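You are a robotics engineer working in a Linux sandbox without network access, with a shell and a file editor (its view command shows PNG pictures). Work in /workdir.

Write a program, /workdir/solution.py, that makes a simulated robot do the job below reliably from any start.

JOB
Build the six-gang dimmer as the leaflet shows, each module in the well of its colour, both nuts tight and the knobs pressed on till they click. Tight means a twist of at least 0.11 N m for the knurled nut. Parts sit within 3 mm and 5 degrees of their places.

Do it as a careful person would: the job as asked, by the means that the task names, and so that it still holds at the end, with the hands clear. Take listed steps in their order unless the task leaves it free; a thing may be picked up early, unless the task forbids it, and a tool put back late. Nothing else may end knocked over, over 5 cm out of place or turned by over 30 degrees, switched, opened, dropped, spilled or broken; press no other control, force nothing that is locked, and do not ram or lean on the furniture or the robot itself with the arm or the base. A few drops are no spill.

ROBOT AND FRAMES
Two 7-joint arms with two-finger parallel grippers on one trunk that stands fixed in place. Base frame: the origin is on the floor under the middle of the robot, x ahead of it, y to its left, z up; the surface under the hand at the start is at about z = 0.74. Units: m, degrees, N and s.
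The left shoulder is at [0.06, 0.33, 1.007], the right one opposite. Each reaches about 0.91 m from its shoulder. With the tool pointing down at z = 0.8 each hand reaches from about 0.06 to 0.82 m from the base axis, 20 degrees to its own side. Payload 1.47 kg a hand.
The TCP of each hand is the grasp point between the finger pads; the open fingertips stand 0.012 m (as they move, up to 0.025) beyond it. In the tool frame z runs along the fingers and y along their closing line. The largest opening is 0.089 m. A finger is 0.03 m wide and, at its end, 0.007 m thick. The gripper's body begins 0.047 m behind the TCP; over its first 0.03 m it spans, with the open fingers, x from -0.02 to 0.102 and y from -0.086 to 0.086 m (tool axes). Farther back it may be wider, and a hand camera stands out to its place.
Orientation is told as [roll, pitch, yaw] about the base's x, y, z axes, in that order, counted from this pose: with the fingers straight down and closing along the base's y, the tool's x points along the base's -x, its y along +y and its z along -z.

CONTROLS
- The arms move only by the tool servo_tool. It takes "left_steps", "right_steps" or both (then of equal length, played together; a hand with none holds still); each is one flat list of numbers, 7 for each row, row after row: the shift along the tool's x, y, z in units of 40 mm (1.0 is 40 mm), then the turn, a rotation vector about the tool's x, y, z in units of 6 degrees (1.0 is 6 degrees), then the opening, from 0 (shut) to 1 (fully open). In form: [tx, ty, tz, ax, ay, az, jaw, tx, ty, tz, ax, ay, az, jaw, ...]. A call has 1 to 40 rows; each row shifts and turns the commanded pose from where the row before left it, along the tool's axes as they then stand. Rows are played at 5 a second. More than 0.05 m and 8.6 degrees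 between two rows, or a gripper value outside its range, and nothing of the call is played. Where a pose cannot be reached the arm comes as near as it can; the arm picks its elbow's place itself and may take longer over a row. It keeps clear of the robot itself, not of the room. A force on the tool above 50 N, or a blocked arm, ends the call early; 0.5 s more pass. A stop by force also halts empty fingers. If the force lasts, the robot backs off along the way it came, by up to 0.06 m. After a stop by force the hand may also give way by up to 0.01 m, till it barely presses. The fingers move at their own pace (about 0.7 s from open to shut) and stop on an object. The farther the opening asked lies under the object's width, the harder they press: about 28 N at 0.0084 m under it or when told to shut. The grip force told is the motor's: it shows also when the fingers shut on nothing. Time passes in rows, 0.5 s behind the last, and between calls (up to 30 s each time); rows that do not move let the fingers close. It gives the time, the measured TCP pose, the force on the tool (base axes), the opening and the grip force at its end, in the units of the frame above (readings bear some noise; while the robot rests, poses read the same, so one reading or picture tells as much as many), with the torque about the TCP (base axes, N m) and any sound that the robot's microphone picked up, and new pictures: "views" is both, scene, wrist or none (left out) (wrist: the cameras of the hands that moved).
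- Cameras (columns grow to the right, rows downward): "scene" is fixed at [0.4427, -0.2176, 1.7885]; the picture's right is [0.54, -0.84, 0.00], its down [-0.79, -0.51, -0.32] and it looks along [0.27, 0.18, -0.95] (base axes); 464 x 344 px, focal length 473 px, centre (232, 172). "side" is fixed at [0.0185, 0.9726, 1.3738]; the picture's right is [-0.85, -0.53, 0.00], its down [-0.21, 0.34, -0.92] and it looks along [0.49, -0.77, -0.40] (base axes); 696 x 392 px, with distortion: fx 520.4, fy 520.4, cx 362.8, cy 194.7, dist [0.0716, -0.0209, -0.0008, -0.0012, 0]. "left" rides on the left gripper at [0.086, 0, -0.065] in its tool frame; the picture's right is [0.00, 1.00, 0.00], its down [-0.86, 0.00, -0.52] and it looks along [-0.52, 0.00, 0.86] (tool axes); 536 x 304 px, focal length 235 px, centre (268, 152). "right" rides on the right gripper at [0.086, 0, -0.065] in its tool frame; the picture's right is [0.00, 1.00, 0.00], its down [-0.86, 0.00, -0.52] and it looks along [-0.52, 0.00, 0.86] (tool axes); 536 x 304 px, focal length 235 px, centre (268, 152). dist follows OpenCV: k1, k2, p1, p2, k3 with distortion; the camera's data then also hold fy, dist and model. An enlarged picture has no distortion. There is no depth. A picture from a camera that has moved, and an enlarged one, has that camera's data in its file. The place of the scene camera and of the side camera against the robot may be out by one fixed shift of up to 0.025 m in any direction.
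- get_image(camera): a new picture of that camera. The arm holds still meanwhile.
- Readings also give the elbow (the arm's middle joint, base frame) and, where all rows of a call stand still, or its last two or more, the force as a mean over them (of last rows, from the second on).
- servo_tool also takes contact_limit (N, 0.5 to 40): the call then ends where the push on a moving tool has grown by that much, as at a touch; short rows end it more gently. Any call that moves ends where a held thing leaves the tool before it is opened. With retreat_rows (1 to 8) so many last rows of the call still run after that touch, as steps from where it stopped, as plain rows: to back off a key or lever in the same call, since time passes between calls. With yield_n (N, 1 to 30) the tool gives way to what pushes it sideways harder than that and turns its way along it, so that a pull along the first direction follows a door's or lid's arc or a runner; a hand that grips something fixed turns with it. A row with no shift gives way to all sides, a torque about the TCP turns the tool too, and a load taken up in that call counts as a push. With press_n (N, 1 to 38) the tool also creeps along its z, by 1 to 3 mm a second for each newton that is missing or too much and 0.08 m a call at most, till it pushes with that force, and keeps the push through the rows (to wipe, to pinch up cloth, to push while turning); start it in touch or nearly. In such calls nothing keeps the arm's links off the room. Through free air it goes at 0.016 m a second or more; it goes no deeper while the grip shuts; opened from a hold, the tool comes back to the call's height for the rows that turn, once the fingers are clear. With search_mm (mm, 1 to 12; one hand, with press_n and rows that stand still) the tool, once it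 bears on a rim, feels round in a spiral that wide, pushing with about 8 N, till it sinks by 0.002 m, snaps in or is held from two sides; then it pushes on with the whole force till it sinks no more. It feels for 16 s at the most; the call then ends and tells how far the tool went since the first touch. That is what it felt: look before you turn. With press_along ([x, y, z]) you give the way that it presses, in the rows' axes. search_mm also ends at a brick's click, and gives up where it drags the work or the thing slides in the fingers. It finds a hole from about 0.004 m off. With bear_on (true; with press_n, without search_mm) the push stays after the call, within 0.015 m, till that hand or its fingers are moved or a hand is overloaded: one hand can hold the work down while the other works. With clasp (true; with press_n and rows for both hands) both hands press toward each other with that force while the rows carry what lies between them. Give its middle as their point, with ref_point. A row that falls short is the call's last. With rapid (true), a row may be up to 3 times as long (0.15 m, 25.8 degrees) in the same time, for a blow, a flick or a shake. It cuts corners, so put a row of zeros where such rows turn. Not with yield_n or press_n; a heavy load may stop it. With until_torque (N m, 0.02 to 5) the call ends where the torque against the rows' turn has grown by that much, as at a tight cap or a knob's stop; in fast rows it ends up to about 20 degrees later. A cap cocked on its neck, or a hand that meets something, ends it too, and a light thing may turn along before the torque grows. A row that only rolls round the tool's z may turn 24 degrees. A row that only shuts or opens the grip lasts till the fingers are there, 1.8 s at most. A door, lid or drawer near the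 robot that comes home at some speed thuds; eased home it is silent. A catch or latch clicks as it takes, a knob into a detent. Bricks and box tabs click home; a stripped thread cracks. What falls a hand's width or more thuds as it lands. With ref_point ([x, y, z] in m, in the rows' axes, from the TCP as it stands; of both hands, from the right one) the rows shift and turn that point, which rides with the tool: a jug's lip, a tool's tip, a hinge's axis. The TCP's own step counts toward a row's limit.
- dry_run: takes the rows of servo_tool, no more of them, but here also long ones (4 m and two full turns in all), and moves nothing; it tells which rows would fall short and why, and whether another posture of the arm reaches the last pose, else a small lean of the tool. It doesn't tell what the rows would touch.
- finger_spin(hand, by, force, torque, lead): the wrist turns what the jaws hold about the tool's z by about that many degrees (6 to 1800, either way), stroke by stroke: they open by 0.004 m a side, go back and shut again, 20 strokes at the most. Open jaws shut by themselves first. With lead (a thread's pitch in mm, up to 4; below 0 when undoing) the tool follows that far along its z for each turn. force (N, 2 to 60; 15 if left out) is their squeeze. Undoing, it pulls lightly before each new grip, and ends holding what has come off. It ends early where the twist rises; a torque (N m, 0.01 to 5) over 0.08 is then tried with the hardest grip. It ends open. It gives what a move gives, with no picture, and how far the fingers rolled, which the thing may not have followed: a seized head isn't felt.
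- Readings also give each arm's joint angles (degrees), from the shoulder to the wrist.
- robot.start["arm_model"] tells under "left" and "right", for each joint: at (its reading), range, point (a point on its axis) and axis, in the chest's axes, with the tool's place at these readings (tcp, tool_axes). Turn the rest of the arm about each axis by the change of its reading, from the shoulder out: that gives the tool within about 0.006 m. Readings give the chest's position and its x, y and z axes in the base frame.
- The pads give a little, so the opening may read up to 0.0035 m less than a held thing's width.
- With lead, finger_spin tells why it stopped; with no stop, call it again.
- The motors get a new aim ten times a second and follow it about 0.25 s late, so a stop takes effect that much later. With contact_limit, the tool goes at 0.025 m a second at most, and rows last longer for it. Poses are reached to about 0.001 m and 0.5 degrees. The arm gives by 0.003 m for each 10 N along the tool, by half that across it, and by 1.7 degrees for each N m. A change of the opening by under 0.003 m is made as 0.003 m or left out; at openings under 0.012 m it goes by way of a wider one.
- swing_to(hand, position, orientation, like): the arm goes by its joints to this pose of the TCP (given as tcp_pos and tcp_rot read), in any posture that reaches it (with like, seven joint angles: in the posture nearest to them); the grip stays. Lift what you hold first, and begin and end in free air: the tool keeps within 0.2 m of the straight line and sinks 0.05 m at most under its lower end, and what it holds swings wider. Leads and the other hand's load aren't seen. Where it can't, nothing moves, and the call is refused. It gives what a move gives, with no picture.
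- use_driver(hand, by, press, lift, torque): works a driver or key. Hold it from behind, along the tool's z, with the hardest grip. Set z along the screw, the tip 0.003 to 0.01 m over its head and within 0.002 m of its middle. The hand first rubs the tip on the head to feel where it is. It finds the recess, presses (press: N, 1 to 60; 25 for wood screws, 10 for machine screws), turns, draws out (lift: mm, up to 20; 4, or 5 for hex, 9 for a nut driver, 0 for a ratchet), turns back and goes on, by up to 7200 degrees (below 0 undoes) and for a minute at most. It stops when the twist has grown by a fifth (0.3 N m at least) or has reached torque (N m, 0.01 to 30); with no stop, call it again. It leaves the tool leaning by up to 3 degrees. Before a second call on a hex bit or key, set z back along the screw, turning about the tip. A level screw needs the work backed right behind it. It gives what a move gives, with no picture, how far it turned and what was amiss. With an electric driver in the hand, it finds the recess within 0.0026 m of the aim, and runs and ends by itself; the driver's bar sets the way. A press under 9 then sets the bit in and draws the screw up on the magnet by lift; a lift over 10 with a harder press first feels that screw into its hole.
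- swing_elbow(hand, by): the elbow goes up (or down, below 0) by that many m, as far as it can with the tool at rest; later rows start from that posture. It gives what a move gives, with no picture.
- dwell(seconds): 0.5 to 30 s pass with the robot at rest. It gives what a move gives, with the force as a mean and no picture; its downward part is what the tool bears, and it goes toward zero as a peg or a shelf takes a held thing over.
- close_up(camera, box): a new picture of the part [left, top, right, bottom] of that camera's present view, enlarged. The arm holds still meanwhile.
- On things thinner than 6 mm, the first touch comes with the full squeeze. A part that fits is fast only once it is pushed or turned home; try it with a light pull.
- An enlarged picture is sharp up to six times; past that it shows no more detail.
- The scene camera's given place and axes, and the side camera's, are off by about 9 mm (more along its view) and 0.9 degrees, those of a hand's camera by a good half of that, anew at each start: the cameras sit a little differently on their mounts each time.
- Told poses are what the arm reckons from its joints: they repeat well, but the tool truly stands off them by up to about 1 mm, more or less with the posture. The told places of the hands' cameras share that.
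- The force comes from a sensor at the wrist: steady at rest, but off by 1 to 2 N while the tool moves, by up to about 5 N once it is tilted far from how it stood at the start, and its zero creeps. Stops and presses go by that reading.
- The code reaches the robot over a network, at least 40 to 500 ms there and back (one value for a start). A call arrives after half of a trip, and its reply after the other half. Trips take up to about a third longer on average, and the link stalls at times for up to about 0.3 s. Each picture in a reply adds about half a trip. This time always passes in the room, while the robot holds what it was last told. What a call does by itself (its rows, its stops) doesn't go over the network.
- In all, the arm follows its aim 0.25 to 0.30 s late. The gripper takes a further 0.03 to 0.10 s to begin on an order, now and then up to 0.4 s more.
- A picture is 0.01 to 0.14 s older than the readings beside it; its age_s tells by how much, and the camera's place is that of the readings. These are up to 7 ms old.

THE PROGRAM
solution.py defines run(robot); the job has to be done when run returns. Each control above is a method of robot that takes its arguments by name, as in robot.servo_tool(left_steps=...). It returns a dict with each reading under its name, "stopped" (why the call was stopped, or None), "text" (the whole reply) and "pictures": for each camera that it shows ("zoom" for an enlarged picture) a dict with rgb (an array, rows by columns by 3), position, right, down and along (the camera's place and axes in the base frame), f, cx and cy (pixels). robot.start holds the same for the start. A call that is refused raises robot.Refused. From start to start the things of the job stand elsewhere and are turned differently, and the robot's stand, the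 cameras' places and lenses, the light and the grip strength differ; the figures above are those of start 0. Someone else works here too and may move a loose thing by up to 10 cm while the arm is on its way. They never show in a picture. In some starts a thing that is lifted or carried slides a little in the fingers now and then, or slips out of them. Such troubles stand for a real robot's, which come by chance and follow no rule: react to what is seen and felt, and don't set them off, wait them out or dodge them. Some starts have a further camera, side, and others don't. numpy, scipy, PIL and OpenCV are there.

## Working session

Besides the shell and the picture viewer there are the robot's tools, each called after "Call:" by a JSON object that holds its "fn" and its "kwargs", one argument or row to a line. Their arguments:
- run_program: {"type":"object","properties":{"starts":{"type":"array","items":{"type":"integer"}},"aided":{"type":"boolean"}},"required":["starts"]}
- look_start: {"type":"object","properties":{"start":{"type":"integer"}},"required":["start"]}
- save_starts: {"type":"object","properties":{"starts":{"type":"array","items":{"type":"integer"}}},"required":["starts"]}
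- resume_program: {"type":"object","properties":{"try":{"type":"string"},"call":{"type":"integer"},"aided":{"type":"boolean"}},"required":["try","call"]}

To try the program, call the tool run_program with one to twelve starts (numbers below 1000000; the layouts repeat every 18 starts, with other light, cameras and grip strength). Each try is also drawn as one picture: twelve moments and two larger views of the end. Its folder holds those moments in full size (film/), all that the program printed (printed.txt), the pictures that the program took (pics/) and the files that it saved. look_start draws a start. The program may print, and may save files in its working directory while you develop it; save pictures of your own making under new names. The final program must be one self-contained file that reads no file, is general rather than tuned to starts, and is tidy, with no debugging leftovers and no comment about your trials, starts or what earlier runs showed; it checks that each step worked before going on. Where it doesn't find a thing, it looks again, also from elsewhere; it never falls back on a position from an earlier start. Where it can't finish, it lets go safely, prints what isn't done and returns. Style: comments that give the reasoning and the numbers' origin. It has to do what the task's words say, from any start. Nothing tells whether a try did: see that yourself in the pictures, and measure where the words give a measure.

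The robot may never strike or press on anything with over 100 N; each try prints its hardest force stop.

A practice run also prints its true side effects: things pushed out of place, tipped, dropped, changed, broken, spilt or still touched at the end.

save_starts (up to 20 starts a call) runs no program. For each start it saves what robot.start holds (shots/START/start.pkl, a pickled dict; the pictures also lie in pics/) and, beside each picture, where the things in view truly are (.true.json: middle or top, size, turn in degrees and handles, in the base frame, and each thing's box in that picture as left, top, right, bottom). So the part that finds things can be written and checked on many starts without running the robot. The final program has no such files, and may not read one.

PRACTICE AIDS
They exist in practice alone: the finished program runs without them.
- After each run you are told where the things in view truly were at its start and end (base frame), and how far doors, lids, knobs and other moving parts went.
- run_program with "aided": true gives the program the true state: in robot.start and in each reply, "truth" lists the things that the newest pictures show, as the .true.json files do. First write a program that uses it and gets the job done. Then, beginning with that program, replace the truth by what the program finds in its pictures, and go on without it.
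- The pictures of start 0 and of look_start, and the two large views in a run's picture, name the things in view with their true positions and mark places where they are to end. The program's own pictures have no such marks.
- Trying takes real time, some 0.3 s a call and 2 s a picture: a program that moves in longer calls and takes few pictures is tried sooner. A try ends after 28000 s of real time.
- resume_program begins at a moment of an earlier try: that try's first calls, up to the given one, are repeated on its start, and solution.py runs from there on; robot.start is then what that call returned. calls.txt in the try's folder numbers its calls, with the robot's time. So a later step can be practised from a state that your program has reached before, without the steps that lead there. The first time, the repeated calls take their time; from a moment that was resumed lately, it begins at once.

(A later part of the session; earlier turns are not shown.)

```bash
cd /workdir; cat src/p3_plan.py
```

```text
from p2_arm import *

# ---------------------------------------------------------------------------------- planning

def block(xs, ys, zs, spacing):
    """Points that fill a block."""
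    axes = [np.linspace(low, high, math.ceil((high - low) / spacing) + 1) for low, high in (xs, ys, zs)]
    return np.stack(np.meshgrid(*axes), -1).reshape(-1, 3)


HAND_BODY = np.vstack([
    block((-0.02, 0.102), (-0.086, 0.086), (-0.077, -0.047), 0.016),     # as the robot's data give it
    block((-0.06, 0.105), (-0.06, 0.06), (-0.16, -0.072), 0.02),         # motor and camera
    block((-0.135, 0.045), (-0.06, 0.06), (-0.31, -0.19), 0.03),         # the wrist's last joints
])


class Jaws:
    """The hand, open by `room` more than a part's width. `points` fill it and its fingers' way, in the tool's frame."""

    def __init__(self, width, room=0.012):
        self.width, self.opening, self.tip = width, width + room, fingertip(width)
        finger = np.vstack([block((-0.015, 0.015), (width / 2, self.opening / 2 + thickness), (self.tip - far, self.tip - near), spacing)
                            for thickness, near, far, spacing in ((0.007, 0, 0.008, 0.005), (0.012, 0.008, 0.038, 0.008),
                                                                  (0.036, 0.038, 0.075, 0.012))])
        self.points = np.vstack([finger, finger * (1, -1, 1), HAND_BODY])


class Grip(Jaws):
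    """A way to hold a standing part of that width, with the fingers' lowest corner `height` over its foot.

    `tool` is the tool's pose in a frame at the foot whose x is the way the hand faces. `facings`
    count from the part's own x. `inserts` tells whether the part can be fitted with this grip.
    """

    def __init__(self, width, height, lean=0, shift=0.0, facings=range(0, 360, 15), inserts=False, cost=0):
        super().__init__(width)
        self.lean, self.facings, self.inserts = lean, facings, inserts
        self.cost = cost + lean / 20 + abs(shift) / 0.007
        axes = tool_axes(0, lean)
        # The more the finger leans, the nearer to its corner the part has to be for the pad to cover it.
        place = -axes @ (shift - 0.015 * min(1, lean / 45), 0, self.tip)
        place[2] = height - (axes @ (-0.015, 0, self.tip))[2]
        self.tool = Pose(place, axes)

    def at(self, place, facing):
        return Pose(place, turn(facing)) @ self.tool


def grips(width, height, inserting_lean, **options):
    """Upright first; each 10 degrees of lean add some 40 mm of reach, and a shift gets past a neighbour."""
    ways = [(0, 0.0), (0, 0.007), (0, -0.007), (10, 0.0), (20, 0.0), (35, 0.0), (45, 0.0), (55, 0.0)]
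    return [Grip(width, height, lean, shift, inserts=lean <= inserting_lean, **options) for lean, shift in ways]


# In the box there is room for the fingers only at a module's ends, and above the wells' 9 mm walls.
# Its sides, or at the very edge of the reach its shaft, will do to fetch it nearer.
# A nut is spun about the tool's axis, so it is fitted upright.
GRIPS = {
    "module": grips(0.038, 0.016, 20, facings=(0, 180)) + grips(0.027, 0.016, -1, facings=(90, 270))
    + [Grip(0.006, 0.037, lean, cost=2) for lean in (20, 45, 55)],
    "knob": grips(0.024, 0.004, 20),
    "nut": grips(0.018, 0.003, 0),
}
# The plate is wider than the hand opens: a corner of each finger goes 5 mm into its two middle holes.
PLATE_GRIP = Grip(0.051, -0.005, 45, facings=(0, 180))
PLATE_GRIP.points = HAND_BODY

# Holds on a part that lies anyhow: the width, the closing directions and the middle of the hold in the
# part's frame, and how deep between the fingers that middle may lie.
ROUND, AXIAL = [heading(angle) for angle in range(0, 360, 15)], [UP, -UP]
HOLDS = {
    "module": [(0.038, ROUND[6::12], 0.015, (8, 3, -3, -8)), (0.027, ROUND[::12], 0.015, (8, 3, -3, -8)), (0.045, AXIAL, 0.0225, (8, 5))],
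    "knob": [(0.024, ROUND, 0.008, (6, 3)), (0.016, AXIAL, 0.008, (6, 3, -2))],
    "nut": [(0.018, ROUND, 0.0068, (5, 3)), (0.0135, AXIAL, 0.0068, (5, 2, -1))],
}
LEANS = (-15, 0, 15, 30, 45, 55)      # past these the camera or the wrist comes near the table

# Solids are prisms: (middle, half length, half width, rounding, bottom, top) in their owner's frame.
SOLIDS = {
    "module": [((0, 0), 0.0135, 0.019, 0, 0, 0.03), ((0, 0), 0, 0, 0.005, 0, 0.035), ((0, 0), 0, 0, 0.003, 0, 0.045)],
    "knob": [((0, 0), 0, 0, 0.012, 0, 0.016)],
    "nut": [((0, 0), 0, 0, 0.009, 0, 0.0135)],
    "plate": [((0, 0), PLATE_SIZE / 2, PLATE_SIZE / 2, 0, -0.006, 0)],
    "shade": [((0, 0), PLATE_SIZE / 2, PLATE_SIZE / 2, 0, -0.04, 0)],       # no hand comes down into the room under the plate
    "rest": [((0, 0), 0.05, 0.033, 0, -0.04, -0.028)] + [((x, 0), 0.007, 0.05, 0, -0.04, -0.002) for x in (-0.05, 0.05)],
    # The wells, the lugs, and on each side two walls, a stud and the conduit's stub (which is on one side only).
    "box": [((0, 0), 0.069, 0.069, 0, -0.004, 0.009), ((0, 0), 0.091, 0.011, 0, -0.004, 0.002)] + [
        solid for side in (-1, 1) for solid in (
            ((side * 0.0675, 0), 0.0015, 0.069, 0, 0, 0.031), ((0, side * 0.0675), 0.069, 0.0015, 0, 0, 0.031),
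            ((side * 0.061, 0), 0, 0, 0.005, 0, 0.031), ((side * 0.061, 0), 0, 0, 0.0025, 0, 0.042),
            ((side * 0.03, side * 0.075), 0.011, 0.01, 0, -0.004, 0.024))],
}


def distances(points, things):
    """How near each point is to any of the (kind, pose) things."""
    nearest = np.ones(len(points))
    for kind, pose in things:
        local = pose.inverse()(points)
        for middle, half_length, half_width, rounding, bottom, top in SOLIDS[kind]:
            beside = np.hypot(*np.maximum(abs(local[:, :2] - middle) - (half_length, half_width), 0).T) - rounding
            above = np.maximum(local[:, 2] - top, bottom - local[:, 2])
            nearest = np.minimum(nearest, np.hypot(np.maximum(beside, 0), np.maximum(above, 0)))
    return nearest


class Slot:
    """A part's place in the dimmer: where its foot comes to rest in the box's frame as it is set on."""

    def __init__(self, kind, foot, colour=None):
        self.kind, self.foot, self.colour = kind, foot, colour
        self.filled = self.done = False       # the part is set on; it is seated, tight or clicked
        self.attempts = 0                     # at making it fast since it was set on

    def takes(self, part):
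        return (self.kind, self.colour) == (part.kind, part.colour)

    def seat(self, arm, facing):
        return arm.box @ Pose(self.foot, turn(facing))


class Plan:
    """Which arm takes a part and how. It goes into a slot, facing `landing` from the box's x, or else is set down."""

    def __init__(self, cost, arm, part, grip, tool, held, lean, slot=None, landing=None):
        self.cost, self.arm, self.part, self.grip, self.tool = cost, arm, part, grip, tool
        self.held = held          # the part's pose in the tool's frame
        self.lean = lean          # the tool's, as it lets go
        self.slot, self.landing = slot, landing


def landings(arm, grip, slots):
    """(effort, slot, facing) of the ways to the slots; the fingers have room only between the two rows."""
    ways = [(arm.effort(slot.seat(arm, facing) @ grip.tool), slot, facing) for slot in slots for facing in (0, 180)]
    return [way for way in ways if grip.inserts and way[0] < math.inf]


def fetching_plans(arm, part, slots):
    """The ways to take a standing part."""
    for grip in GRIPS[part.kind]:
        # A part that this grip cannot fit is first set down at a better place, which takes as long again.
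        ways = landings(arm, grip, [slot for slot in slots if slot.takes(part)])
        cost, slot, landing = min(ways, key=lambda way: way[0], default=(4, None, None))
        for facing in np.add(grip.facings, part.pose.yaw):
            tool = grip.at(part.place, facing)
            # Half a turn, or any turn of a round part, changes nothing; so one that is to be fitted counts as facing ahead.
            held = grip.tool.inverse() if slot else tool.inverse() @ part.pose
            yield Plan(cost + grip.cost, arm, part, grip, tool, held, grip.lean, slot, landing)


def righting_plans(arm, part):
    """The ways to take a fallen part and to set it down nearer to upright.

    Going from one end of its lean to the other, the hand turns it by 70 degrees. Let go within 40
    degrees of upright, it falls onto its foot; one that stands on its head takes two such turns.
    """
    def outcome(jaws, held, lean):
        tool = Pose(np.zeros(3), tool_axes(0, lean))
        drop = (tool @ held)(HULLS[part.kind])[:, 2].min() - tool(rectangle(0.03, 0, UP * jaws.tip))[:, 2].min()
        return max((tool @ held).tilt, 10) / 8 + max(0, drop - 0.002) / 0.002 + abs(lean) / 100, lean

    for width, directions, height, depths in HOLDS[part.kind]:
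        wide, narrow = Jaws(width), Jaws(width, 0.006)
        for closing, lean in itertools.product(directions @ part.pose.axes.T, LEANS):
            if abs(closing[2]) > 0.6:
                continue
            level = tool_axes(bearing(closing) + 90, lean)
            axes = Rotation.align_vectors(closing, level[:, 1])[0].as_matrix() @ level
            for shift, depth in itertools.product((0, -0.008, 0.008), depths):
                tool = Pose(part.pose(UP * height) - axes @ (shift, 0, wide.tip - depth / 1000), axes)
                if tool(wide.points)[:, 2].min() > TABLE + 0.0015:
                    held = tool.inverse() @ part.pose
                    cost, last_lean = min(outcome(wide, held, each) for each in LEANS)
                    cost += 4 * abs(closing[2]) + abs(lean) / 100 + abs(shift) / 0.016 + (depths[0] - depth) / 6
                    yield Plan(cost, arm, part, wide, tool, held, last_lean)
                    yield Plan(cost + 1.5, arm, part, narrow, tool, held, last_lean)


def plate_plans(arm, plate):
    """The ways to take the plate, however it lies, and to lay it on the box."""
    for facing, landing in itertools.product(PLATE_GRIP.facings, repeat=2):
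        tool = plate @ PLATE_GRIP.at(np.zeros(3), facing)
        if tool(HAND_BODY)[:, 2].min() > TABLE + 0.005:
            effort = arm.effort(arm.box @ PLATE_GRIP.at(UP * 0.05, landing))
            yield Plan(effort, arm, None, PLATE_GRIP, tool, PLATE_GRIP.tool.inverse(), PLATE_GRIP.lean, landing=landing)


class Bench:
    """What is known to be on the table."""

    def __init__(self):
        self.fixtures, self.parts, self.slots, self.leaflet, self.table = {}, [], [], None, None
        self.failed = []          # the tool's poses at grips that came to nothing
        self.plate_on_rest = True

    def place_plate(self, pose):
        """Until it is first lifted, the plate shows where its rest is."""
        self.fixtures.update(plate=pose, rest=pose if self.plate_on_rest else self.fixtures["rest"])

    def missing(self):
        """(kind, colour) of the parts that are neither fitted nor known to lie somewhere."""
        wanted = Counter((slot.kind, slot.colour) for slot in self.slots if not slot.filled)
        return list(wanted - Counter((part.kind, part.colour) for part in self.parts if part.sure))

    def standing(self):
        return [part for part in self.parts if part.sure and part.stands]

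    @contextlib.contextmanager
    def trying(self, plan):
        """The plan counts as failed unless the block gets through."""
        self.failed.append(plan.tool)
        yield
        self.failed.pop()

    def things(self, parts):
        """(kind, pose) of the fixtures, of what is fitted, and of those loose parts."""
        fitted = [(slot.kind, self.fixtures["box"] @ Pose(slot.foot)) for slot in self.slots if slot.filled]
        return [*self.fixtures.items(), *fitted, *((part.kind, part.pose) for part in parts)]

    def leaflet_distances(self, points):
        """The leaflet leans back by 30 degrees and is 0.27 high; its place is known to about 12 mm."""
        if self.leaflet is None:
            return np.ones(len(points))
        pose, width = self.leaflet
        x, y, z = pose.inverse()(points).T
        return np.max([z * 0.5 - x * 0.866, abs(y) - width / 2, z - 0.27], 0) - 0.012

    def clearance(self, points, without=None):
        things = self.things(part for part in self.parts if part is not without) + [("shade", self.fixtures["plate"])]
        low = points[points[:, 2] < CARRY_HEIGHT + 0.03]
        return distances(low, things).min(initial=self.leaflet_distances(points).min())

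    def way_from_under_plate(self, part):
        """The level shift after which the part can be lifted past the plate's edge; mostly none."""
        plate = self.fixtures["plate"]
        body = plate.inverse()(part.pose(HULLS[part.kind]))
        depth, way = min(((PLATE_SIZE / 2 + 0.001 - (body @ way).min(), way) for way in ROUND[::6]), key=lambda each: each[0])
        return turn(plate.yaw) @ way * (depth + 0.004) * (depth > 0 and body[:, 2].mean() < -0.008)

    def resting_places(self, kind, near, radius):
        """Where round a place such a part's middle can be: clear of all that is known, yet borne by something."""
        _, height, size = BODIES[kind]
        places = block(near[0] + (-radius, radius), near[1] + (-radius, radius), (TABLE + 0.006, TABLE + 0.07), size / 4)
        gaps = np.minimum(distances(places, self.things(part for part in self.parts if part.sure)), places[:, 2] - TABLE)
        return places[(0.6 * height < gaps) & (gaps < 1.3 * size)]

    def note(self, view):
        """Take in the parts that a wide view shows on the open table."""
        for seen in detect_parts(view):
            spot = seen.place[None] + UP * 0.008
            if seen.slant > 1 or BENCH.read(self.table, seen.place) < 0.008 \
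                    or distances(spot, self.things([])) < 0.007 or self.leaflet_distances(spot) < -0.01:
                continue
            known = min(self.parts, key=lambda part: apart(part.place, seen.place), default=None)
            if known is None or apart(known.place, seen.place) > (0.026 if known.kind == "module" else 0.018):
                self.parts.append(seen)
            elif (known.kind, known.colour) == (seen.kind, seen.colour):
                if seen.slant < max(known.slant, 0.6) and known.stands:
                    known.pose, known.slant = seen.pose, seen.slant
            elif known.kind == "knob" and not known.sure:      # half hidden, a module's or nut's bright top passes for one
                self.parts[self.parts.index(known)] = seen

    def recount(self, views):
        """List the parts anew, the likelier ones last. Only those stay sure that stand where they stood."""
        before, self.parts = [part for part in self.parts if part.sure], []
        for view in views:
            self.note(view)
        for part in before:
            twins = [seen for seen in self.parts if (seen.kind, seen.colour) == (part.kind, part.colour) and apart(seen.place, part.place) < 0.008]
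            part.sure = bool(twins) and part.stands
            self.parts = [part] + [seen for seen in self.parts if seen not in twins]
        # A part that lies on its side passes for nothing, but it still stands out from the table.
        marks = detect_marks(views)
        peaks = np.argwhere((marks > 0.04) & (marks >= BENCH.morph(marks, cv2.MORPH_DILATE, 0.04)) & (self.table > 0.02))
        places = np.reshape([BENCH.place(index) for index in sorted(peaks, key=lambda index: -marks[tuple(index)])], (-1, 3))
        gaps = np.minimum(distances(places, self.things(self.parts) + [("shade", self.fixtures["plate"])]), self.leaflet_distances(places) + 0.01)
        self.parts[:0] = [Part("knob", Pose(place)) for place in places[gaps > 0.012][3::-1]]

    def best(self, plans, margin=0.002):
        """The cheapest of the plans that is within reach and keeps that margin from all else, or None."""
        plans, best = list(plans), None
        for plan in plans:
            plan.cost += plan.arm.effort(plan.tool) + 0.5 * plan.arm.parked
            for tool in self.failed:      # rather another part, or else another grip
                change = tool.change_to(plan.tool)
                plan.cost += (np.linalg.norm(change[:3]) < 0.04) * (2 + 4 * (np.linalg.norm(change[3:]) < 0.2))
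        for plan in sorted(plans, key=lambda plan: plan.cost):
            if plan.cost >= (best.cost if best else math.inf):
                break
            clearance = self.clearance(plan.tool(plan.grip.points), plan.part)
            plan.cost += max(0, 0.007 - clearance) / 0.002
            if clearance > margin and (best is None or plan.cost < best.cost):
                best = plan
        return best

    def free_spot(self, plan, taker):
        """The tool's pose for setting the held part down, nearest to where it was, for `taker` to take it upright."""
        arm, origin = plan.arm, plan.part.place
        rolls = [arm.facing(plan.tool) - arm.outward(plan.tool.place)] * plan.part.stands + [0, 45, -45, 90, -90]
        spots = sorted(block((0.4, 0.74), (-0.5, 0.5), (TABLE, TABLE), 0.02), key=lambda spot: apart(spot, origin))
        for room, spot in itertools.product((0.06, 0.04), spots):
            if 0.4 < apart(spot, taker.shoulder) < 0.64 and self.clearance(spot[None]) > room \
                    and apart(spot, arm.box.place) > 0.1 + room and BENCH.read(self.table, spot) > 0.1:
                for roll in rolls:
                    axes = tool_axes(arm.outward(spot) + roll, plan.lean)
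                    tool = Pose(spot - axes @ arm.held(UP * BODIES[arm.load][1]), axes)
                    tool = tool.raised(TABLE - arm.lowest(tool))
                    if arm.effort(tool) < math.inf and arm.stretch(tool) > 0.3 and self.clearance(tool(plan.grip.points)) > 0.008:
                        return tool
        raise Setback("there is no free spot on the table")
```

```bash
cd /workdir; sed -n 1,290p src/p4_job.py
```

```text
from p3_plan import *

# ----------------------------------------------------------------------------------- the job

# Heights from the wells' floors: where a part's foot comes to rest when set on, and where it
# would stop if it missed (a well's wall, a stud's tip, a shaft's tip).
SET_ON = {"module": -0.0005, "nut": 0.038, "knob": 0.035}
ENTRY = {"module": 0.009, "nut": 0.0417, "knob": 0.045}


class Job:
    def __init__(self, robot):
        self.link = Link(robot)
        self.arms = [Arm(self.link, name) for name in ("left", "right")]
        self.bench = Bench()
        self.surveys = 0
        self.plate_fitted = False
        self.in_doubt = False         # a part has gone astray, or is not where it should be
        self.mishap = np.zeros(3)     # where the hand was at the last setback
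        self.leads = []               # areas still to be searched for a missing part
        self.idle_steps = 0           # since a part was last fitted

    # --- getting about

    def nearest_arm(self, place):
        return min(self.arms, key=lambda arm: apart(arm.shoulder, place) + 0.1 * arm.parked)

    def rise(self, arm):
        """Straight up, till the fingers and what they hold pass over everything, a part perched on others too."""
        tops = [part.pose(HULLS[part.kind])[:, 2].max() + 0.008 for part in self.bench.parts]
        lift = max(CARRY_HEIGHT, *tops, 0) - arm.lowest(arm.aim)
        if lift > 0.004:
            arm.move(arm.aim.raised(lift), step=0.015)

    def travel(self, arm, target):
        """To a pose above the kit, round the leaflet if need be, with the other arm out of the way."""
        for other in self.arms:
            if other is not arm and not other.parked:
                self.park(other)
        if arm.folded and not arm.held:
            self.park(arm)
        self.rise(arm)
        arm.parked = False
        for back in (0, 0.05, 0.1, 0.15, 0.2):
            corners = [Pose(pose.place - (back, 0, 0), pose.axes) for pose in (arm.aim, target)]
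            if back == 0.2 or all(self.bench.leaflet_distances(pose(HAND_BODY)).min() > 0.002 for pose in arm.path(*corners)[1:-1]):
                arm.move(target, via=corners if back else ())
                return

    def park(self, arm):
        home = Pose((0.42, 0.45 * arm.side, 1.0), tool_axes(0))
        if not arm.parked and arm.aim.place[2] < 1.0:
            self.rise(arm)
            arm.move(arm.within_reach(Pose(arm.aim.place - (max(0, arm.aim.place[0] - 0.6), 0, 0), arm.aim.axes).raised(0.08)))
        arm.swing(home)
        arm.parked = True

    def look(self, arm, place, facing, lean, where):
        """Bring the hand to where it has `place` at that point of its own frame, or as near as it can."""
        axes = tool_axes(facing, lean)
        pose = arm.within_reach(Pose(place - axes @ where, axes))
        while self.bench.leaflet_distances(pose(HAND_BODY)).min() < 0.002:
            pose = Pose(pose.place - (0.02, 0, 0), axes)
        self.travel(arm, pose)

    def look_round(self, arm, place, radius):
        """Enlarged views of a place: from the near side, from above, and from beyond it to the left and right."""
        arm.opening, facing, views = FULL_OPENING, arm.outward(place), []
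        for out, across in ((-0.14, 0), (0, 0), (0.06, 0.13), (0.06, -0.13)):
            lean = min(45, CAMERA_PITCH - math.degrees(math.atan2(out, 0.2)))
            self.look(arm, place + turn(facing) @ (out, across, 0.2), facing, lean, arm.camera.place)
            views.append(arm.view(place, radius))
        return views

    # --- finding things

    def survey(self):
        """Wide views of all the table from straight above; each survey takes other viewpoints."""
        shift_x, shift_y = ((0, 0), (0.08, 0.1), (0.04, -0.09))[self.surveys % 3]
        self.surveys += 1
        views = []
        for arm in self.arms:
            arm.opening = 0.02
            for x, y in ((0.41, 0.15), (0.57, 0.14), (0.73, 0.12), (0.73, 0.4), (0.57, 0.41), (0.41, 0.42)):
                place = (min(x + shift_x, 0.76), arm.side * (y + shift_y), 1.0)
                self.travel(arm, arm.within_reach(Pose(place, tool_axes(0, CAMERA_PITCH))))
                views.append(arm.view())
        return views

    def calibrate(self, arm, box):
        """Find the camera's mount error and the box together, from views all round the hand's axis."""
        arm.opening, sightings = 0.06, []
        for roll, lean, depth in ((0, CAMERA_PITCH, 0.13), (100, 0, 0.14), (100, 0, 0.24), (20, 0, 0.14),
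                                  (-110, 0, 0.24), (-60, 0, 0.22), (-60, 0, 0.13)):
            self.look(arm, box.place, arm.outward(box.place) + arm.side * roll, lean, (0, 0, depth))
            view = arm.view(box.place, 0.085)
            score, rough = detect_box(view)
            if score > 0.05:
                rough = Pose(rough.place, turn(box.yaw + wrap(rough.yaw - box.yaw, 180)))
                pose, quality = fit("box", view, rough, (0.01, 0.01, 0.01, 0.02, 0.02, 0.1), 0.008)
                if quality > 0.75:
                    sightings.append((view, pose))
        if len(sightings) < 5:
            raise Setback("the box is not seen well enough")
        mount, box, unexplained = solve_mount(sightings, box)
        if unexplained > 0.0008:
            raise Setback("the views of the box disagree")
        arm.mount, arm.box = mount, box
        return [view for view, _ in sightings]

    def learn_bench(self):
        """Find the box and the colours of its wells, the plate, the leaflet and the parts."""
        bench = self.bench
        for arm in self.arms:
            self.park(arm)
        views = self.survey()
        for arm in self.arms:
            arm.balance = white_balance([view for view in views if view.arm is arm])
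        score, plate = max((detect_plate([view]) for view in views), key=lambda found: found[0])
        if score < 0.4:
            raise Setback("the plate is not in view")
        bench.leaflet = detect_leaflet(views, plate)
        boxes = [found for found in map(detect_box, views) if apart(found[1].place, plate.place) > 0.1]
        score, box = max(boxes, key=lambda found: found[0], default=(0, None))
        if score < 0.08:
            raise Setback("the box is not in view")
        box_views = [view for arm in self.arms[::-1] for view in self.calibrate(arm, box)]
        colours = [max(COLOURS, key=lambda name: sum(
            sample(view.colour(name), view.project(view.arm.box(well))[None, None]).item() for view in box_views))
            for well in WELLS]
        for arm in self.arms:
            arm.match_readings([view for view in views + box_views if view.arm is arm])
        # Now that the cameras are calibrated the same pictures give true places.
        plate = detect_plate(views)[1]
        bench.fixtures["box"] = self.arms[0].box
        bench.place_plate(plate)
        bench.leaflet, bench.table = detect_leaflet(views, plate), detect_table(views)
        for view in views:
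            bench.note(view)
        for part in bench.parts:      # nothing has fallen yet, so all stand upright
            part.sure = True
        bench.slots = [Slot("module", well + UP * SET_ON["module"], colour) for well, colour in zip(WELLS, colours)]
        bench.slots += [Slot(kind, place + UP * SET_ON[kind]) for kind, places in (("nut", STUDS), ("knob", WELLS)) for place in places]
        self.in_doubt = bool(bench.missing())

    def sits(self, arm, slot):
        """Whether an enlarged picture shows the slot's part upright at its place."""
        seat = slot.seat(arm, 0)
        if slot.kind == "module":
            view = arm.view(seat((0, 0, 0.03)), 0.03)
            pose, quality = fit("module", view, seat, (0.003, 0.003, 0.004, 0.03, 0.03, 0.05), 0.004)
            rim = view.project(pose(rectangle(0.0225, 0.015, (0, 0, 0.03))))
            # One that is caught on the walls stands 9 mm too high, or tilted.
            return quality > 0.5 and np.linalg.norm(pose.place - seat.place) < 0.004 and pose.tilt < 4 \
                and slot.colour == max(COLOURS, key=lambda name: sample(view.colour(name), rim[None]).sum())
        view = arm.view(seat((0, 0, 0.01)), 0.03)
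        starts = [seat] if slot.kind == "knob" else [seat, seat.raised(PLATE_SEAT - SET_ON["nut"])]
        fits = [fit(slot.kind, view, start, (0.003, 0.003, 0, 0, 0, 0), 0.004) for start in starts]
        return any(quality > 0.5 and apart(pose.place, seat.place) < 0.003 for pose, quality in fits)

    def open_slots(self, kind):
        return [slot for slot in self.bench.slots if slot.kind == kind and not slot.done]

    def check_slots(self, slots):
        """See which of the slots hold their part; an empty one is looked at from three sides."""
        arm = self.nearest_arm(self.bench.fixtures["box"].place)
        arm.opening = 0.06
        for slot in slots:
            slot.filled = False
        for roll in (0, 90, -90):
            # A part that has twice failed to go home sits badly, however it looks: it has to come off again.
            empty = [slot for slot in slots if not slot.filled and slot.attempts < 2]
            if empty:
                self.look(arm, arm.box((0, 0, 0.03)), arm.outward(arm.box.place) + roll, 0, (0.02, 0, 0.13))
            for slot in empty:
                slot.filled = self.sits(arm, slot)
                slot.done = slot.filled and slot.kind == "module"

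    def take_stock(self):
        """Find out anew where everything is."""
        bench = self.bench
        self.check_slots(self.open_slots(self.stage()))
        views = self.survey()
        if not self.plate_fitted:
            heights = [REST_HEIGHT] if bench.plate_on_rest else TABLE + np.arange(0.006, 0.07, 0.008)
            score, plate = max((detect_plate(views, height) for height in heights), key=lambda found: found[0])
            if score > 0.4:
                bench.place_plate(plate)
        bench.recount(views)
        # The wide views do not show what lies on or close by the box and the rest, nor all that rolls about.
        areas = [bench.fixtures["box"].place, bench.fixtures["rest"].place]
        areas += [self.mishap] * bool(self.mishap.any() and min(apart(area, self.mishap) for area in areas) > 0.06)
        self.leads = sorted((np.append(area[:2], TABLE + 0.03) for area in areas), key=lambda area: -apart(area, self.mishap))
        self.in_doubt = False

    def search(self):
        """Look for the missing parts: closely at something that may be one, or else over the next area."""
        bench = self.bench
        unsure = [part for part in bench.parts if not part.sure]
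        if unsure:
            bench.parts.remove(unsure[-1])
        place, radius = (unsure[-1].middle, 0.028) if unsure else (self.leads.pop(), 0.11)
        views = self.look_round(self.nearest_arm(place), place, radius + 0.02)
        for kind, colour in bench.missing():
            places = bench.resting_places(kind, place, radius)
            score, pose = locate(kind, colour, views, places) if len(places) else (0, None)
            # From afar a hint will do; and the longer nothing turns up, the weaker a match is worth a try.
            if score > CERTAIN[kind] * (1 - self.idle_steps / 300 if unsure else 0.65):
                bench.parts.append(Part(kind, pose, colour, sure=bool(unsure)))
        if not bench.missing():
            bench.parts, self.leads = [part for part in bench.parts if part.sure], []

    def inspect(self, plan):
        """Look at the part from near by, and at its neighbours: someone may have moved any of them."""
        arm, part = plan.arm, plan.part
        arm.opening = plan.grip.opening
        self.look(arm, part.place, arm.facing(plan.tool), min(plan.lean, 35), (0.02, 0, 0.12))
        self.bench.note(arm.view())
        view = arm.view(part.place + UP * 0.015, 0.036)
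        module = part.kind == "module"
        start = match_module(view, part.colour, part.place)[1] if module else part.pose
        pose, quality = fit(part.kind, view, start, (0.005, 0.005, 0, 0, 0, 0.1 * module), 0.005)
        if quality < 0.5:
            part.sure = False
            raise Setback(f"no {part.kind} stands at {np.round(part.place[:2], 2)}")
        part.pose, part.slant = pose, 0.0

    # --- handling

    def take(self, plan):
        arm, grip, part = plan.arm, plan.grip, plan.part
        arm.opening = grip.opening
        with self.bench.trying(plan):
            self.travel(arm, plan.tool.raised(CARRY_HEIGHT - TABLE))
            part.sure = False
            if arm.touch(plan.tool, limit=5, step=0.004) and arm.measured.place[2] > plan.tool.place[2] + 0.002:
                raise Setback(f"the fingers met something beside the {part.kind}")
            arm.set_jaws(grip.width - 0.01)       # 8.4 mm under its width give the full squeeze
            if not grip.width - 0.004 < arm.width < grip.width + 0.002:
                raise Setback(f"the fingers did not find the {part.kind}")
        x, _, z = arm.measured.inverse()(part.place)      # the fingers have centred it along y
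        arm.held, arm.load = Pose((x, plan.held.place[1], z), plan.held.axes), part.kind
        self.bench.parts.remove(part)
        self.in_doubt = True      # till the part is known to be in its new place
        if part.stands:
            self.see_held(arm, (0.003, 0.0003, 0, 0, 0, 0))
        way_out = self.bench.way_from_under_plate(part)
        if way_out.any():
            arm.move(Pose(arm.aim.place + way_out + UP * 0.001, arm.aim.axes), step=0.005)

    def release(self, arm, room=0.007):
        arm.held = None
        arm.set_jaws(arm.width + room)
        self.rise(arm)

    def set_down(self, plan, taker):
        """Put the held part on a free spot of the table."""
        arm, part = plan.arm, plan.part
        tool = self.bench.free_spot(plan, taker)
        self.travel(arm, tool.raised(CARRY_HEIGHT - TABLE + 0.01 * (not part.stands)))
        if not arm.touch(tool.raised(0.008), step=0.004):
            arm.touch(tool.raised(-0.004), limit=3)
        pose = tool @ arm.held
        self.release(arm, 0.012)
        self.bench.parts.append(Part(part.kind, pose, part.colour, sure=part.stands))
        self.in_doubt = False

    def see_held(self, arm, spread, reach=0.005):
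        """Look how the part sits in the fingers; gives how much lower that is than was thought."""
        expected = arm.measured @ arm.held
        view = arm.view(expected((0, 0, 0.012)), 0.07 if arm.load == "plate" else 0.028)
        pose, quality = fit(arm.load, view, expected, spread, reach)
        if quality < 0.4:
            return 0.0
        arm.held = arm.measured.inverse() @ pose
        return expected.place[2] - pose.place[2]

    def insert(self, plan):
        """Set the held part into its well, or onto its stud or shaft."""
        arm, kind = plan.arm, plan.slot.kind
        seat, lead_in = plan.slot.seat(arm, plan.landing), ENTRY[kind] - SET_ON[kind]
        tool = seat @ arm.held.inverse()
        self.travel(arm, tool.raised(CARRY_HEIGHT - seat.place[2]))
        if kind == "nut":
            # The arm's own reckoning cannot tell 3.7 mm of lead-in for sure: feel the plate beside the stud first.
            beside = Pose(tool.place + 0.016 * heading(bearing(arm.box.place - seat.place)), tool.axes)
            arm.move(beside.raised(lead_in + 0.008), step=0.015)
            tool = tool.raised(arm.land(beside.raised(PLATE_SEAT - SET_ON[kind] - 0.005)) - 0.005)
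            arm.move(arm.aim.raised(0.014), step=0.007)
            arm.move(tool.raised(lead_in + 0.004))
```

```bash
cd /workdir; sed -n 291,540p src/p4_job.py; cat dev/hooks.py dev/sab.py dev/lim.py dev/build.py
```

```text
        else:
            arm.touch(tool.raised(lead_in + 0.004), step=0.004)
        height = arm.land(tool.raised(-0.004)) - 0.004
        if height > lead_in / 2 and kind != "nut":
            # Either it stands on the rim, or it is in and has slid down in the fingers on the way.
            height -= self.see_held(arm, (0, 0.0003, 0.005, 0, 0, 0), 0.009)
        if height > lead_in / 2:
            rim = arm.measured.place[2]
            if not arm.press(8, search_mm=4) or arm.measured.place[2] > rim - height + lead_in / 2:
                raise Setback(f"the {kind} does not go in")

    def feel_top(self, arm, place, facing, lean):
        """Set the shut fingertips on the top expected at `place`; gives how much higher it is."""
        tool = Grip(0, 0, lean, shift=0.015 * (lean / 45 - 1) * (lean > 0)).at(place, facing)
        self.travel(arm, tool.raised(CARRY_HEIGHT - place[2] + 0.004))
        arm.set_jaws(0)
        if not arm.touch(tool.raised(-0.005), limit=3, step=0.0015):
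            raise Setback("nothing is felt where the part was set on")
        return arm.measured.place[2] - tool.place[2]

    def seat_module(self, plan):
        self.release(plan.arm, 0.006)
        if not self.sits(plan.arm, plan.slot):
            raise Setback(f"no {plan.slot.colour} module is seen in its well")

    def tighten_nut(self, plan):
        """Run the nut down its 5.5 mm of thread (some seven turns) and tighten it."""
        arm = plan.arm
        face = plan.slot.seat(arm, plan.landing).raised(PLATE_SEAT - SET_ON["nut"])
        low = face @ Grip(0.018, 0.0025).tool
        if not arm.held:
            arm.opening = plan.grip.opening
            self.travel(arm, low.raised(CARRY_HEIGHT - face.place[2]))
            arm.touch(low)
        arm.held, total, tight = None, 0, False
        while not tight and total < 3600:
            # The job asks for 0.11 N m; a weak grip that slips under 0.13 may still bring up a little more than that.
            rolled, tight = arm.spin(900 if total else 360, 0.13 if total < 2900 else 0.115)
            total += max(rolled, 90)
            # The hand lags behind the sinking nut, so go on with the fingertips just over the plate.
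            arm.touch(low, step=0.001)
        if not tight:
            raise Setback("the nut does not get tight")
        arm.spin(60, 0.17)      # for a margin; the pads slip at about this twist
        if abs(self.feel_top(arm, face((0, 0, 0.0135)), face.yaw, 0)) > 0.0025:
            raise Setback("the nut is not down on the plate")

    def click_knob(self, plan):
        """The click takes about 18 N, at which the knob slides in the grip: so push on its top."""
        arm = plan.arm
        top = plan.slot.seat(arm, plan.landing).raised(0.016)
        heard = len(self.link.sounds)
        if arm.held:
            self.release(arm)
        self.feel_top(arm, top.place, top.yaw, plan.lean)
        for force in (26, 36):
            arm.press(force, rows=8)
            if any("thud" not in sound for sound in self.link.sounds[heard:]):
                return
        raise Setback("the knob does not click")

    def finish(self, plan):
        """Make fast the part that is set on."""
        self.in_doubt = True
        plan.slot.attempts += 1
        {"module": self.seat_module, "nut": self.tighten_nut, "knob": self.click_knob}[plan.slot.kind](plan)
        plan.slot.filled = plan.slot.done = True
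        self.in_doubt = False

    def fetch(self, parts, slots):
        """Bring the handiest of the standing parts into one of the slots, or else to a better place."""
        plan = self.bench.best(plan for arm in self.arms for part in parts for plan in fetching_plans(arm, part, slots))
        if plan is None:
            self.in_doubt = True
            raise Setback("no part that is needed can be taken")
        arm, part = plan.arm, plan.part
        with self.bench.trying(plan):
            self.inspect(plan)
        plan = self.bench.best(fetching_plans(arm, part, slots))
        if plan is None:
            raise Setback(f"there is no room to grip the {part.kind}")
        self.take(plan)
        if not plan.slot:
            own = [slot for slot in slots if slot.takes(part)]
            takers = [each for each in self.arms if any(landings(each, grip, own) for grip in GRIPS[part.kind])]
            self.set_down(plan, arm if arm in takers or not takers or plan.lean > 20 else takers[0])
            return
        try:
            self.insert(plan)
        except Setback:
            if arm.holding:
                self.set_down(plan, arm)
                self.bench.parts[-1].sure, self.in_doubt = False, True      # it, or its slot, is not as it was thought
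            raise
        plan.slot.attempts = 0
        self.finish(plan)

    def rescue(self, part):
        """Take up a fallen part, and set it down on the open table, as upright as may be."""
        plan = self.bench.best((plan for arm in self.arms for plan in righting_plans(arm, part)), margin=0.001)
        part.stuck = plan is None
        if plan:
            self.take(plan)
            self.set_down(plan, plan.arm)

    def fit_next(self, kind):
        """One step on with that kind of part."""
        slots = self.open_slots(kind)
        loose = [slot for slot in slots if slot.filled]
        if loose:
            plans = [Plan(effort + grip.cost, arm, None, grip, None, None, grip.lean, slot, landing) for arm in self.arms
                     for grip in GRIPS[kind] for effort, slot, landing in landings(arm, grip, loose)]
            self.finish(min(plans, key=lambda plan: plan.cost))
        else:
            self.fetch([part for part in self.bench.standing() if any(slot.takes(part) for slot in slots)], slots)

    # --- the plate

    def see_plate(self, arm, facing):
        """The plate's full pose, from a new look at where it was last."""
        last = self.bench.fixtures["plate"]
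        arm.opening = 0.053
        self.look(arm, last.place, facing, 45, (-0.043, 0, 0.15))
        score, rough = detect_plate([arm.view()], last.place[2])
        if score < 0.4:
            raise Setback("the plate is not in view")
        view = arm.view(rough.place, 0.11)
        rough = Pose(rough.place, turn(facing + wrap(rough.yaw - facing, 180)))
        pose, quality = fit("plate", view, rough, (0.005, 0.005, 0.005, 0.01, 0.01, 0.1))
        if quality < 0.7:     # it may lie aslant
            for _ in range(2):
                rough, rough_quality = fit("plate", view, rough, (0.01, 0.01, 0.015, 0.2, 0.2, 0.1), 0.012)
                if rough_quality > quality:
                    pose, quality = rough, rough_quality
        if quality < 0.5:
            raise Setback("the plate is not seen well enough")
        self.bench.place_plate(pose)
        return pose

    def carry_plate(self, arm, plate, seat):
        def tool_over(height):
            return plate @ PLATE_GRIP.at(UP * height, 0)

        self.travel(arm, tool_over(0.008).raised(max(0.027, CARRY_HEIGHT - plate.place[2])))
        if not arm.touch(tool_over(0.008), step=0.004):
            arm.settle(tool_over(0.008))
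        # The corners bottom in the holes 6.2 mm deep; they need a little play there to close in.
        if not arm.touch(tool_over(-0.004), limit=2.5, step=0.001) or arm.measured.place[2] > tool_over(0.002).place[2]:
            raise Setback("the fingers did not find the plate's holes")
        arm.move(arm.aim.raised(0.0012))
        arm.set_jaws(0.04)
        if not 0.044 < arm.width < 0.051:
            raise Setback("the fingers did not grip the plate")
        arm.held, arm.load, self.bench.plate_on_rest = arm.measured.inverse() @ plate, "plate", False
        arm.move(arm.aim.raised(max(0.02, CARRY_HEIGHT + 0.011 - arm.lowest(arm.aim))), step=0.01)
        self.travel(arm, seat.raised(0.045) @ arm.held.inverse())
        self.see_held(arm, (0.002, 0.002, 0.002, 0.03, 0.03, 0.03))
        # The corners meet the middle shafts' tips 17.5 mm over the seat; from there the plate drops onto the studs.
        tool = seat.raised(0.0185) @ arm.held.inverse()
        if not arm.touch(tool, step=0.003):
            arm.settle(tool)
        self.bench.place_plate(seat)
        self.release(arm, 0.005)

    def fit_plate(self):
        """Look where the plate is; then carry it over the shafts, or help it down, or find it seated."""
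        bench = self.bench
        # First clear away what it would overhang.
        near = [part for part in bench.standing() if abs(bench.fixtures["box"].inverse()(part.place)[:2]).max() < PLATE_SIZE / 2 + 0.018]
        if near:
            self.fetch(near, [])
            return
        self.in_doubt = True
        plan = bench.best(plan for arm in self.arms for plan in plate_plans(arm, bench.fixtures["plate"]))
        if plan is None:
            raise Setback("the plate lies where no grip reaches it")
        arm = plan.arm
        with bench.trying(plan):
            plate = self.see_plate(arm, arm.facing(plan.tool))
            seat = arm.box @ Pose(UP * PLATE_SEAT, turn(plan.landing))
            height = plate.place[2] - seat.place[2]
            if apart(plate.place, seat.place) > 0.005 or abs(wrap(plate.yaw - seat.yaw, 180)) > 6 or height > 0.013:
                self.carry_plate(arm, plate, seat)
            elif height > 0.0045 or plate.tilt > 2:      # caught on a stud's tip
                self.feel_top(arm, plate.place, plate.yaw, 0)
                arm.press(8, search_mm=4)
            else:
                bench.place_plate(seat)
                self.plate_fitted = True
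        self.in_doubt = self.plate_fitted and bool(bench.missing())      # it may have hidden a part

    # --- the whole

    def stage(self):
        """What the leaflet has next, or None when all is fitted."""
        for kind in ("module", "plate", "nut", "knob"):
            if not self.plate_fitted if kind == "plate" else self.open_slots(kind):
                return kind
        return None

    def step(self):
        """Know where everything is, then pick up what has fallen, and only then build on."""
        bench = self.bench
        fallen = [part for part in bench.parts if part.sure and not part.stands and not part.stuck]
        if not bench.slots:
            self.learn_bench()
        elif self.in_doubt:
            self.take_stock()
        elif bench.missing() and (self.leads or not all(part.sure for part in bench.parts)):
            self.search()
        elif fallen:
            self.rescue(max(fallen, key=lambda part: part.middle[2]))
        elif self.stage() == "plate":
            self.fit_plate()
        else:
            self.fit_next(self.stage())

    def let_go(self, arm):
        """Lower what the hand still holds till something bears it, open, and lift the hand clear."""
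        if arm.holding:
            with contextlib.suppress(Setback):
                arm.touch(arm.aim.raised(TABLE - 0.002 - arm.lowest(arm.aim)), step=0.004)
        with contextlib.suppress(Setback):
            self.release(arm)

    def unfitted(self):
        names = [" ".join(filter(None, (slot.colour, slot.kind))) for slot in self.bench.slots if not slot.done]
        return names + ["faceplate"] * (not self.plate_fitted) if self.bench.slots else ["everything"]

    def build(self):
        # A fallen part takes some ten steps to find and to right; after eight times as many there is no hope.
        while self.unfitted() and self.idle_steps < 80:
            before = self.unfitted()
            try:
                self.step()
            except Setback as setback:
                print(f"{self.link.readings['time_s']:.0f} s: {setback}")
                for arm in self.arms:
                    if not arm.parked:
                        self.mishap = arm.measured.place
                        self.let_go(arm)
            self.idle_steps = self.idle_steps + 1 if self.unfitted() == before else 0
        for arm in self.arms:
            with contextlib.suppress(Setback):
                self.park(arm)
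        print("Not fitted: " + ", ".join(self.unfitted()) if self.unfitted() else "The dimmer is built.")


def run(robot):
    Job(robot).build()
# ---- development hooks
import pickle, traceback, functools, time
LOG, PICS, STACK, STATE = [], [], [], {}
def _r(v, n=1, k=1000): return np.round(np.asarray(v, float) * k, n).tolist()
def log(*a):
    LOG.append('%6.1f %s %s' % (STATE['link'].readings['time_s'] if 'link' in STATE else 0, '/'.join(STACK[-2:]), ' '.join(str(x) for x in a)))
def _trace(cls, name):
    f = getattr(cls, name)
    @functools.wraps(f)
    def g(*a, **k):
        STACK.append(name)
        try: return f(*a, **k)
        except Setback as e:
            if not getattr(e, 'seen', 0): log('SETBACK', e); e.seen = 1
            raise
        finally: STACK.pop()
    setattr(cls, name, g)
for _n, _f in list(vars(Job).items()):
    if callable(_f) and _n not in ('__init__', 'build', 'step', 'stage', 'unfitted', 'open_slots', 'fit_next', 'finish'): _trace(Job, _n)
_call = Link.call
def call(self, control, **k):
    STATE['link'] = self
    r = _call(self, control, **k)
    if r.get('truth'): STATE['truth'] = r['truth']
    if 'time_s' in r and control != 'get_image':
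        h = k.get('hand') or ('left' if 'left_steps' in k else 'right')
        extra = [l[:230] for l in r['text'].split('\n') if not l.startswith(('time_s', 'left_', 'right_', 'chest', 'truth')) and 'joints allow' not in l]
        o = {a: b for a, b in k.items() if not a.endswith('steps') and a not in ('hand', 'like', 'position', 'orientation', 'press_along')}
        log('#%d' % STATE.get('n', 0), h[0], control[:5], len(k.get(h + '_steps', ())) // 7, o or '', _r(r[h + '_tcp_pos']), r[h + '_tcp_rot'], 'F', r[h + '_force'], 'w', _r(r[h + '_grip_width']), [round(q) for q in r[h + '_joint angles']], extra or '')
    STATE['n'] = STATE.get('n', 0) + 1
    return r
Link.call = call
_vinit = View.__init__
def vinit(self, arm, picture):
    _vinit(self, arm, picture); self.index = len(PICS)
    d = {k: v for k, v in picture.items() if k != 'rgb'}
    d.update(png=cv2.imencode('.png', np.asarray(picture['rgb'])[..., ::-1])[1], tag='/'.join(STACK), hand=arm.name, tcp=(arm.measured.place, arm.measured.axes), width=arm.width,
             truth=STATE.get('truth'), held=arm.held and (arm.held.place, arm.held.axes), time=arm.link.readings['time_s'], fits=[])
    PICS.append(d)
    if hasattr(arm, 'camera'): d['slip'] = (arm.measured @ arm.camera).change_to(self.told)
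View.__init__ = vinit
_fit = fit
def fit(kind, view, start, spread, reach=0.003):
    p, q = _fit(kind, view, start, spread, reach); d = start.inverse() @ p
    PICS[view.index]['fits'].append(dict(kind=kind, start=(start.place, start.axes), pose=(p.place, p.axes), q=q))
    log('FIT', view.index, kind, 'q %.2f' % q, _r(p.place), 'yaw %.1f' % p.yaw, 'd', _r(d.place), _r(np.degrees(rotation_vector(d.axes)), 1, 1)); return p, q
_solve = solve_mount
def solve_mount(s, box):
    m, b, e = _solve(s, box); log('MOUNT', _r(m[:3]), _r(np.degrees(m[3:]), 2, 1), 'box', _r(b.place), '%.2f' % b.yaw, 'rms', _r(e, 2), len(s)); return m, b, e
_best = Bench.best
def best(self, plans, margin=0.002):
    t = time.process_time(); p = _best(self, plans, margin)
    if STACK[-1:] != ['inspect']: log('PARTS', [(q.kind[0] + (q.colour or ' ')[0].strip() + '?' * (not q.sure), *_r(q.place[:2], 0)) for q in self.parts])
    if p: log('PLAN', p.arm.name, p.part and (p.part.kind, p.part.colour, _r(p.part.middle), round(p.part.pose.tilt)), 'lean %.0f>%d' % (np.degrees(np.arcsin(p.tool.axes[2, 0])), p.lean), 'w', p.grip.width, round(p.grip.opening, 3), 'facing %.0f cost %.1f' % (p.arm.facing(p.tool), p.cost), 'clear', _r(self.clearance(p.tool(p.grip.points), p.part)), p.slot and _r(p.slot.foot[:2]), p.landing, 'cpu %.1f' % (time.process_time() - t))
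    else: log('PLAN none')
    return p
Bench.best = best
_locate = locate
def locate(kind, colour, views, places):
    s, p = _locate(kind, colour, views, places); PICS[views[0].index].setdefault('located', []).append(dict(kind=kind, colour=colour, score=s, pose=(p.place, p.axes), n=len(views)))
    log('LOCATE', views[0].index, kind, colour, '%.2f' % s, _r(p(UP * BODIES[kind][1])), 'tilt %.0f' % p.tilt, 'near', _r(places.mean(0), 0), len(places)); return s, p
_recount = Bench.recount
def recount(self, views):
    _recount(self, views); log('RECOUNT', views[0].index, self.missing(), [(q.kind[0] + (q.colour or ' ')[0].strip(), *_r(q.place[:2], 0)) for q in self.parts if not q.sure])
Bench.recount = recount
_park = Job.park
def park(self, arm):
    if self.link.readings['time_s'] > STATE.get('limit', 3000) and not STATE.get('over'): STATE['over'] = 1; raise TimeoutError
    return _park(self, arm)
Job.park = park
def main(job): job.build()
def run(robot):
    job = None
    try:
        job = Job(robot); main(job)
    except Exception: print(traceback.format_exc()[-1500:])
    finally:
        open('log.txt', 'w').write('\n'.join(LOG) + '\n')
        arms = {a.name: dict(mount=a.mount, camera=(a.camera.place, a.camera.axes), box=a.box and (a.box.place, a.box.axes)) for a in job.arms} if job else {}
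        pickle.dump(dict(pics=PICS, arms=arms, truth=robot.start.get('truth')), open('data.pkl', 'wb'))
        print('t=%.0f cpu=%.0f pics=%d' % (STATE['link'].readings['time_s'], time.process_time(), len(PICS)))
# ---- saboteur: lets go of the held part at a chosen moment of the carry
RNG = np.random.default_rng()
SAB = dict(at=None, t0=0)
_play = Arm.play
def play(self, poses, **options):
    if self.held and SAB['at'] is not None and len(poses) > 1 and 'press_n' not in options:
        n = SAB['at'](self, poses)
        if n is not None:
            SAB['at'] = None; rows = []
            for k, (before, after) in enumerate(list(zip(poses, poses[1:]))[:n + 3]):
                step = before.inverse() @ after
                rows.append([*step.place / 0.04, *np.degrees(rotation_vector(step.axes)) / 6, (self.opening if k < n else self.width + 0.004) / FULL_OPENING])
            for first in range(0, len(rows), 40):
                self.link.call('servo_tool', **{self.name + '_steps': np.ravel(rows[first:first + 40]).tolist()}, **options)
            self.link.call('servo_tool', **{self.name + '_steps': [0] * 6 + [self.opening / FULL_OPENING]})
            self.doubt_aim(); log('SABOTAGE', _r(self.measured.place)); SAB['dropped'] = self.measured((0, 0, 0.02))
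            raise Setback('the part slipped out of the fingers (sabotage)')
    return _play(self, poses, **options)
Arm.play = play
def after(seconds):
    st = {}
    def at(arm, poses):
        now = arm.link.readings['time_s']; left = seconds - (now - st.setdefault('t0', now))
        return max(0, int(left / 0.2)) if left < 0.2 * (len(poses) - 1) + 0.3 else None
    return at
def near_box(radius, z=9):
    def at(arm, poses):
        ks = [k for k, p in enumerate(poses[1:]) if apart((p @ arm.held).place, arm.box.place) < radius and (p @ arm.held).place[2] < z]
        return ks[0] if ks else None
    return at
STATE['limit']=2200
"""build.py [dev [extra.py]] : joins src/p*.py into solution.py"""
import sys,glob,re
parts=[re.sub(r'^from p\d\w* import \*\n','',open(f).read(),flags=re.M).strip('\n') for f in sorted(glob.glob('/workdir/src/p*.py'),key=lambda f:f.replace('p1z','p1_z'))]
s='\n\n\n'.join(parts)+'\n'
if len(sys.argv)>1:
    s+='\n\n'+open('/workdir/dev/hooks.py').read()
    for f in sys.argv[2:]: s+='\n\n'+open(f).read()
open('/workdir/solution.py','w').write(s); compile(s,'solution.py','exec'); print(len(s.split('\n')),'lines')
```

```bash
cd /workdir; cat dev/ed.py; cat dev/lg.sh; sed -n 1,60p dev/ds.py; cat dev/off.py; ls runs | tail -30
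```

```text
H='/workdir/src/p0_head.py'; V='/workdir/src/p1_vision.py'; A='/workdir/src/p2_arm.py'; P='/workdir/src/p3_plan.py'; J='/workdir/src/p4_job.py'
def sub(path,old,new):
    s=open(path).read(); assert s.count(old)==1,(path,old[:80],s.count(old)); open(path,'w').write(s.replace(old,new))
def between(path,start,end,new):
    s=open(path).read(); assert s.count(start)==1,(start,s.count(start)); a=s.index(start); b=s.index(end,a) if end else len(s); open(path,'w').write(s[:a]+new+s[b:])
#!/bin/bash
# lg.sh run t0 t1 [width]
awk -v a=$2 -v b=$3 '$1>=a && $1<=b' /workdir/runs/$1/log.txt | sed -E "s/\[(-?[0-9]+, ){6}-?[0-9]+\] //; s/'contact_limit'/cl/; s/, /,/g; s/servo/s/; s/stopped in row ([0-9]+) \((left|right) hand\): the force on the tool changed by as much as.*/TOUCH \1/; s/ +/ /g" | grep -v PARTS | cut -c1-${4:-200}
from off import *
import glob,pickle,os
def dataset():
    S=[]
    for d in sorted(glob.glob('/workdir/runs/02[67]*')):
        D,arms=loadrun(d); P=D['pics']
        for i,p in enumerate(P):
            if 'stray' in p:
                s=dict(p['stray'],run=d[-11:].strip('/'),i=i,views=[mk(q,arms) for q in P[i:i+4]],box=arms[p['hand']].box); s['c']=np.array(s['truth']['centre']); s['tilt']=s['truth']['tilt']; S.append(s)
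    return S
def crop(v,c,r=0.028,n=150,img=None):
    u=v.project(c); k=r*v.scale(c)*2/n
    M=np.float32([[k,0,u[0]-k*n/2],[0,k,u[1]-k*n/2]]); return cv2.warpAffine(np.uint8((v.rgb if img is None else img).clip(0,255)),M,(n,n),flags=cv2.WARP_INVERSE_MAP|cv2.INTER_LINEAR)
if __name__=='__main__':
    S=[s for s in dataset() if s['radius']<0.05 and s['kind']==sys.argv[1]]; print(len(S)); ims=[]
    for k,s in enumerate(S[int(sys.argv[2]):int(sys.argv[3])]):
        row=[crop(v,s['c'],0.036 if s['kind']=='module' else 0.022,112) for v in s['views']]; cv2.putText(row[0],'%d t%d'%(k+int(sys.argv[2]),s['tilt']),(2,12),0,0.45,(255,255,0),1); ims.append(np.hstack(row+[np.zeros((112,6,3),np.uint8)]))
    sheet(ims,3)
import sys; sys.path.insert(0,'/workdir/src'); sys.path.insert(0,'/workdir/dev')
from p4_job import *; from dl import *
np.set_printoptions(precision=2,suppress=True,linewidth=200)
KIND={'dimmer module':'module','knurled nut':'nut','dimmer knob':'knob','faceplate':'plate'}
class FA(Arm):
    measured=None; width=0.02
    def __init__(s,name):
        s.name=name; s.side=1 if name=='left' else -1; s.shoulder=np.array([0.06,0.33*s.side,1.007]); s.mount=np.zeros(6); s.balance=np.ones(3); s.box=None; s.parked=False; s.held=None
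def mk(p,arms,w=None):
    a=arms[p['hand']]; a.measured=Pose(*p['tcp']); a.width=p.get('width',w); return View(a,p)
def loadrun(d):
    D=load(d if d.startswith('/') else '/workdir/runs/'+d); arms={h:FA(h) for h in('left','right')}
    for h,a in D.get('arms',{}).items():
        arms[h].mount=a['mount']; arms[h].camera=Pose(*a['camera']); arms[h].box=a['box'] and Pose(*a['box'])
    for h in arms:
        V=[mk(p,arms) for p in D['pics'] if 'survey' in p['tag'] and p['hand']==h][:4]
        if V: arms[h].balance=white_balance(V)
    return D,arms
def draw(v,kind,pose,img=None,col=(0,255,255)):
    im=(v.rgb if img is None else img).clip(0,255).astype(np.uint8).copy(); P,N,_=outline(v,SHAPES[kind][1],pose)
    for u in v.project(pose(P)): cv2.circle(im,(int(u[0]*16),int(u[1]*16)),14,col,-1,cv2.LINE_AA,4)
    return im
025_start1
025_start10
025_start11
025_start13
025_start14
025_start15
025_start17
025_start4
025_start5
025_start6
025_start7
025_start9
026_start0
026_start16
026_start3
026_start8
027_start11
027_start12
027_start2
027_start6
028_start100
028_start101
028_start102
028_start103
028_start104
028_start105
028_start106
028_start107
028_start108
028_start109
```

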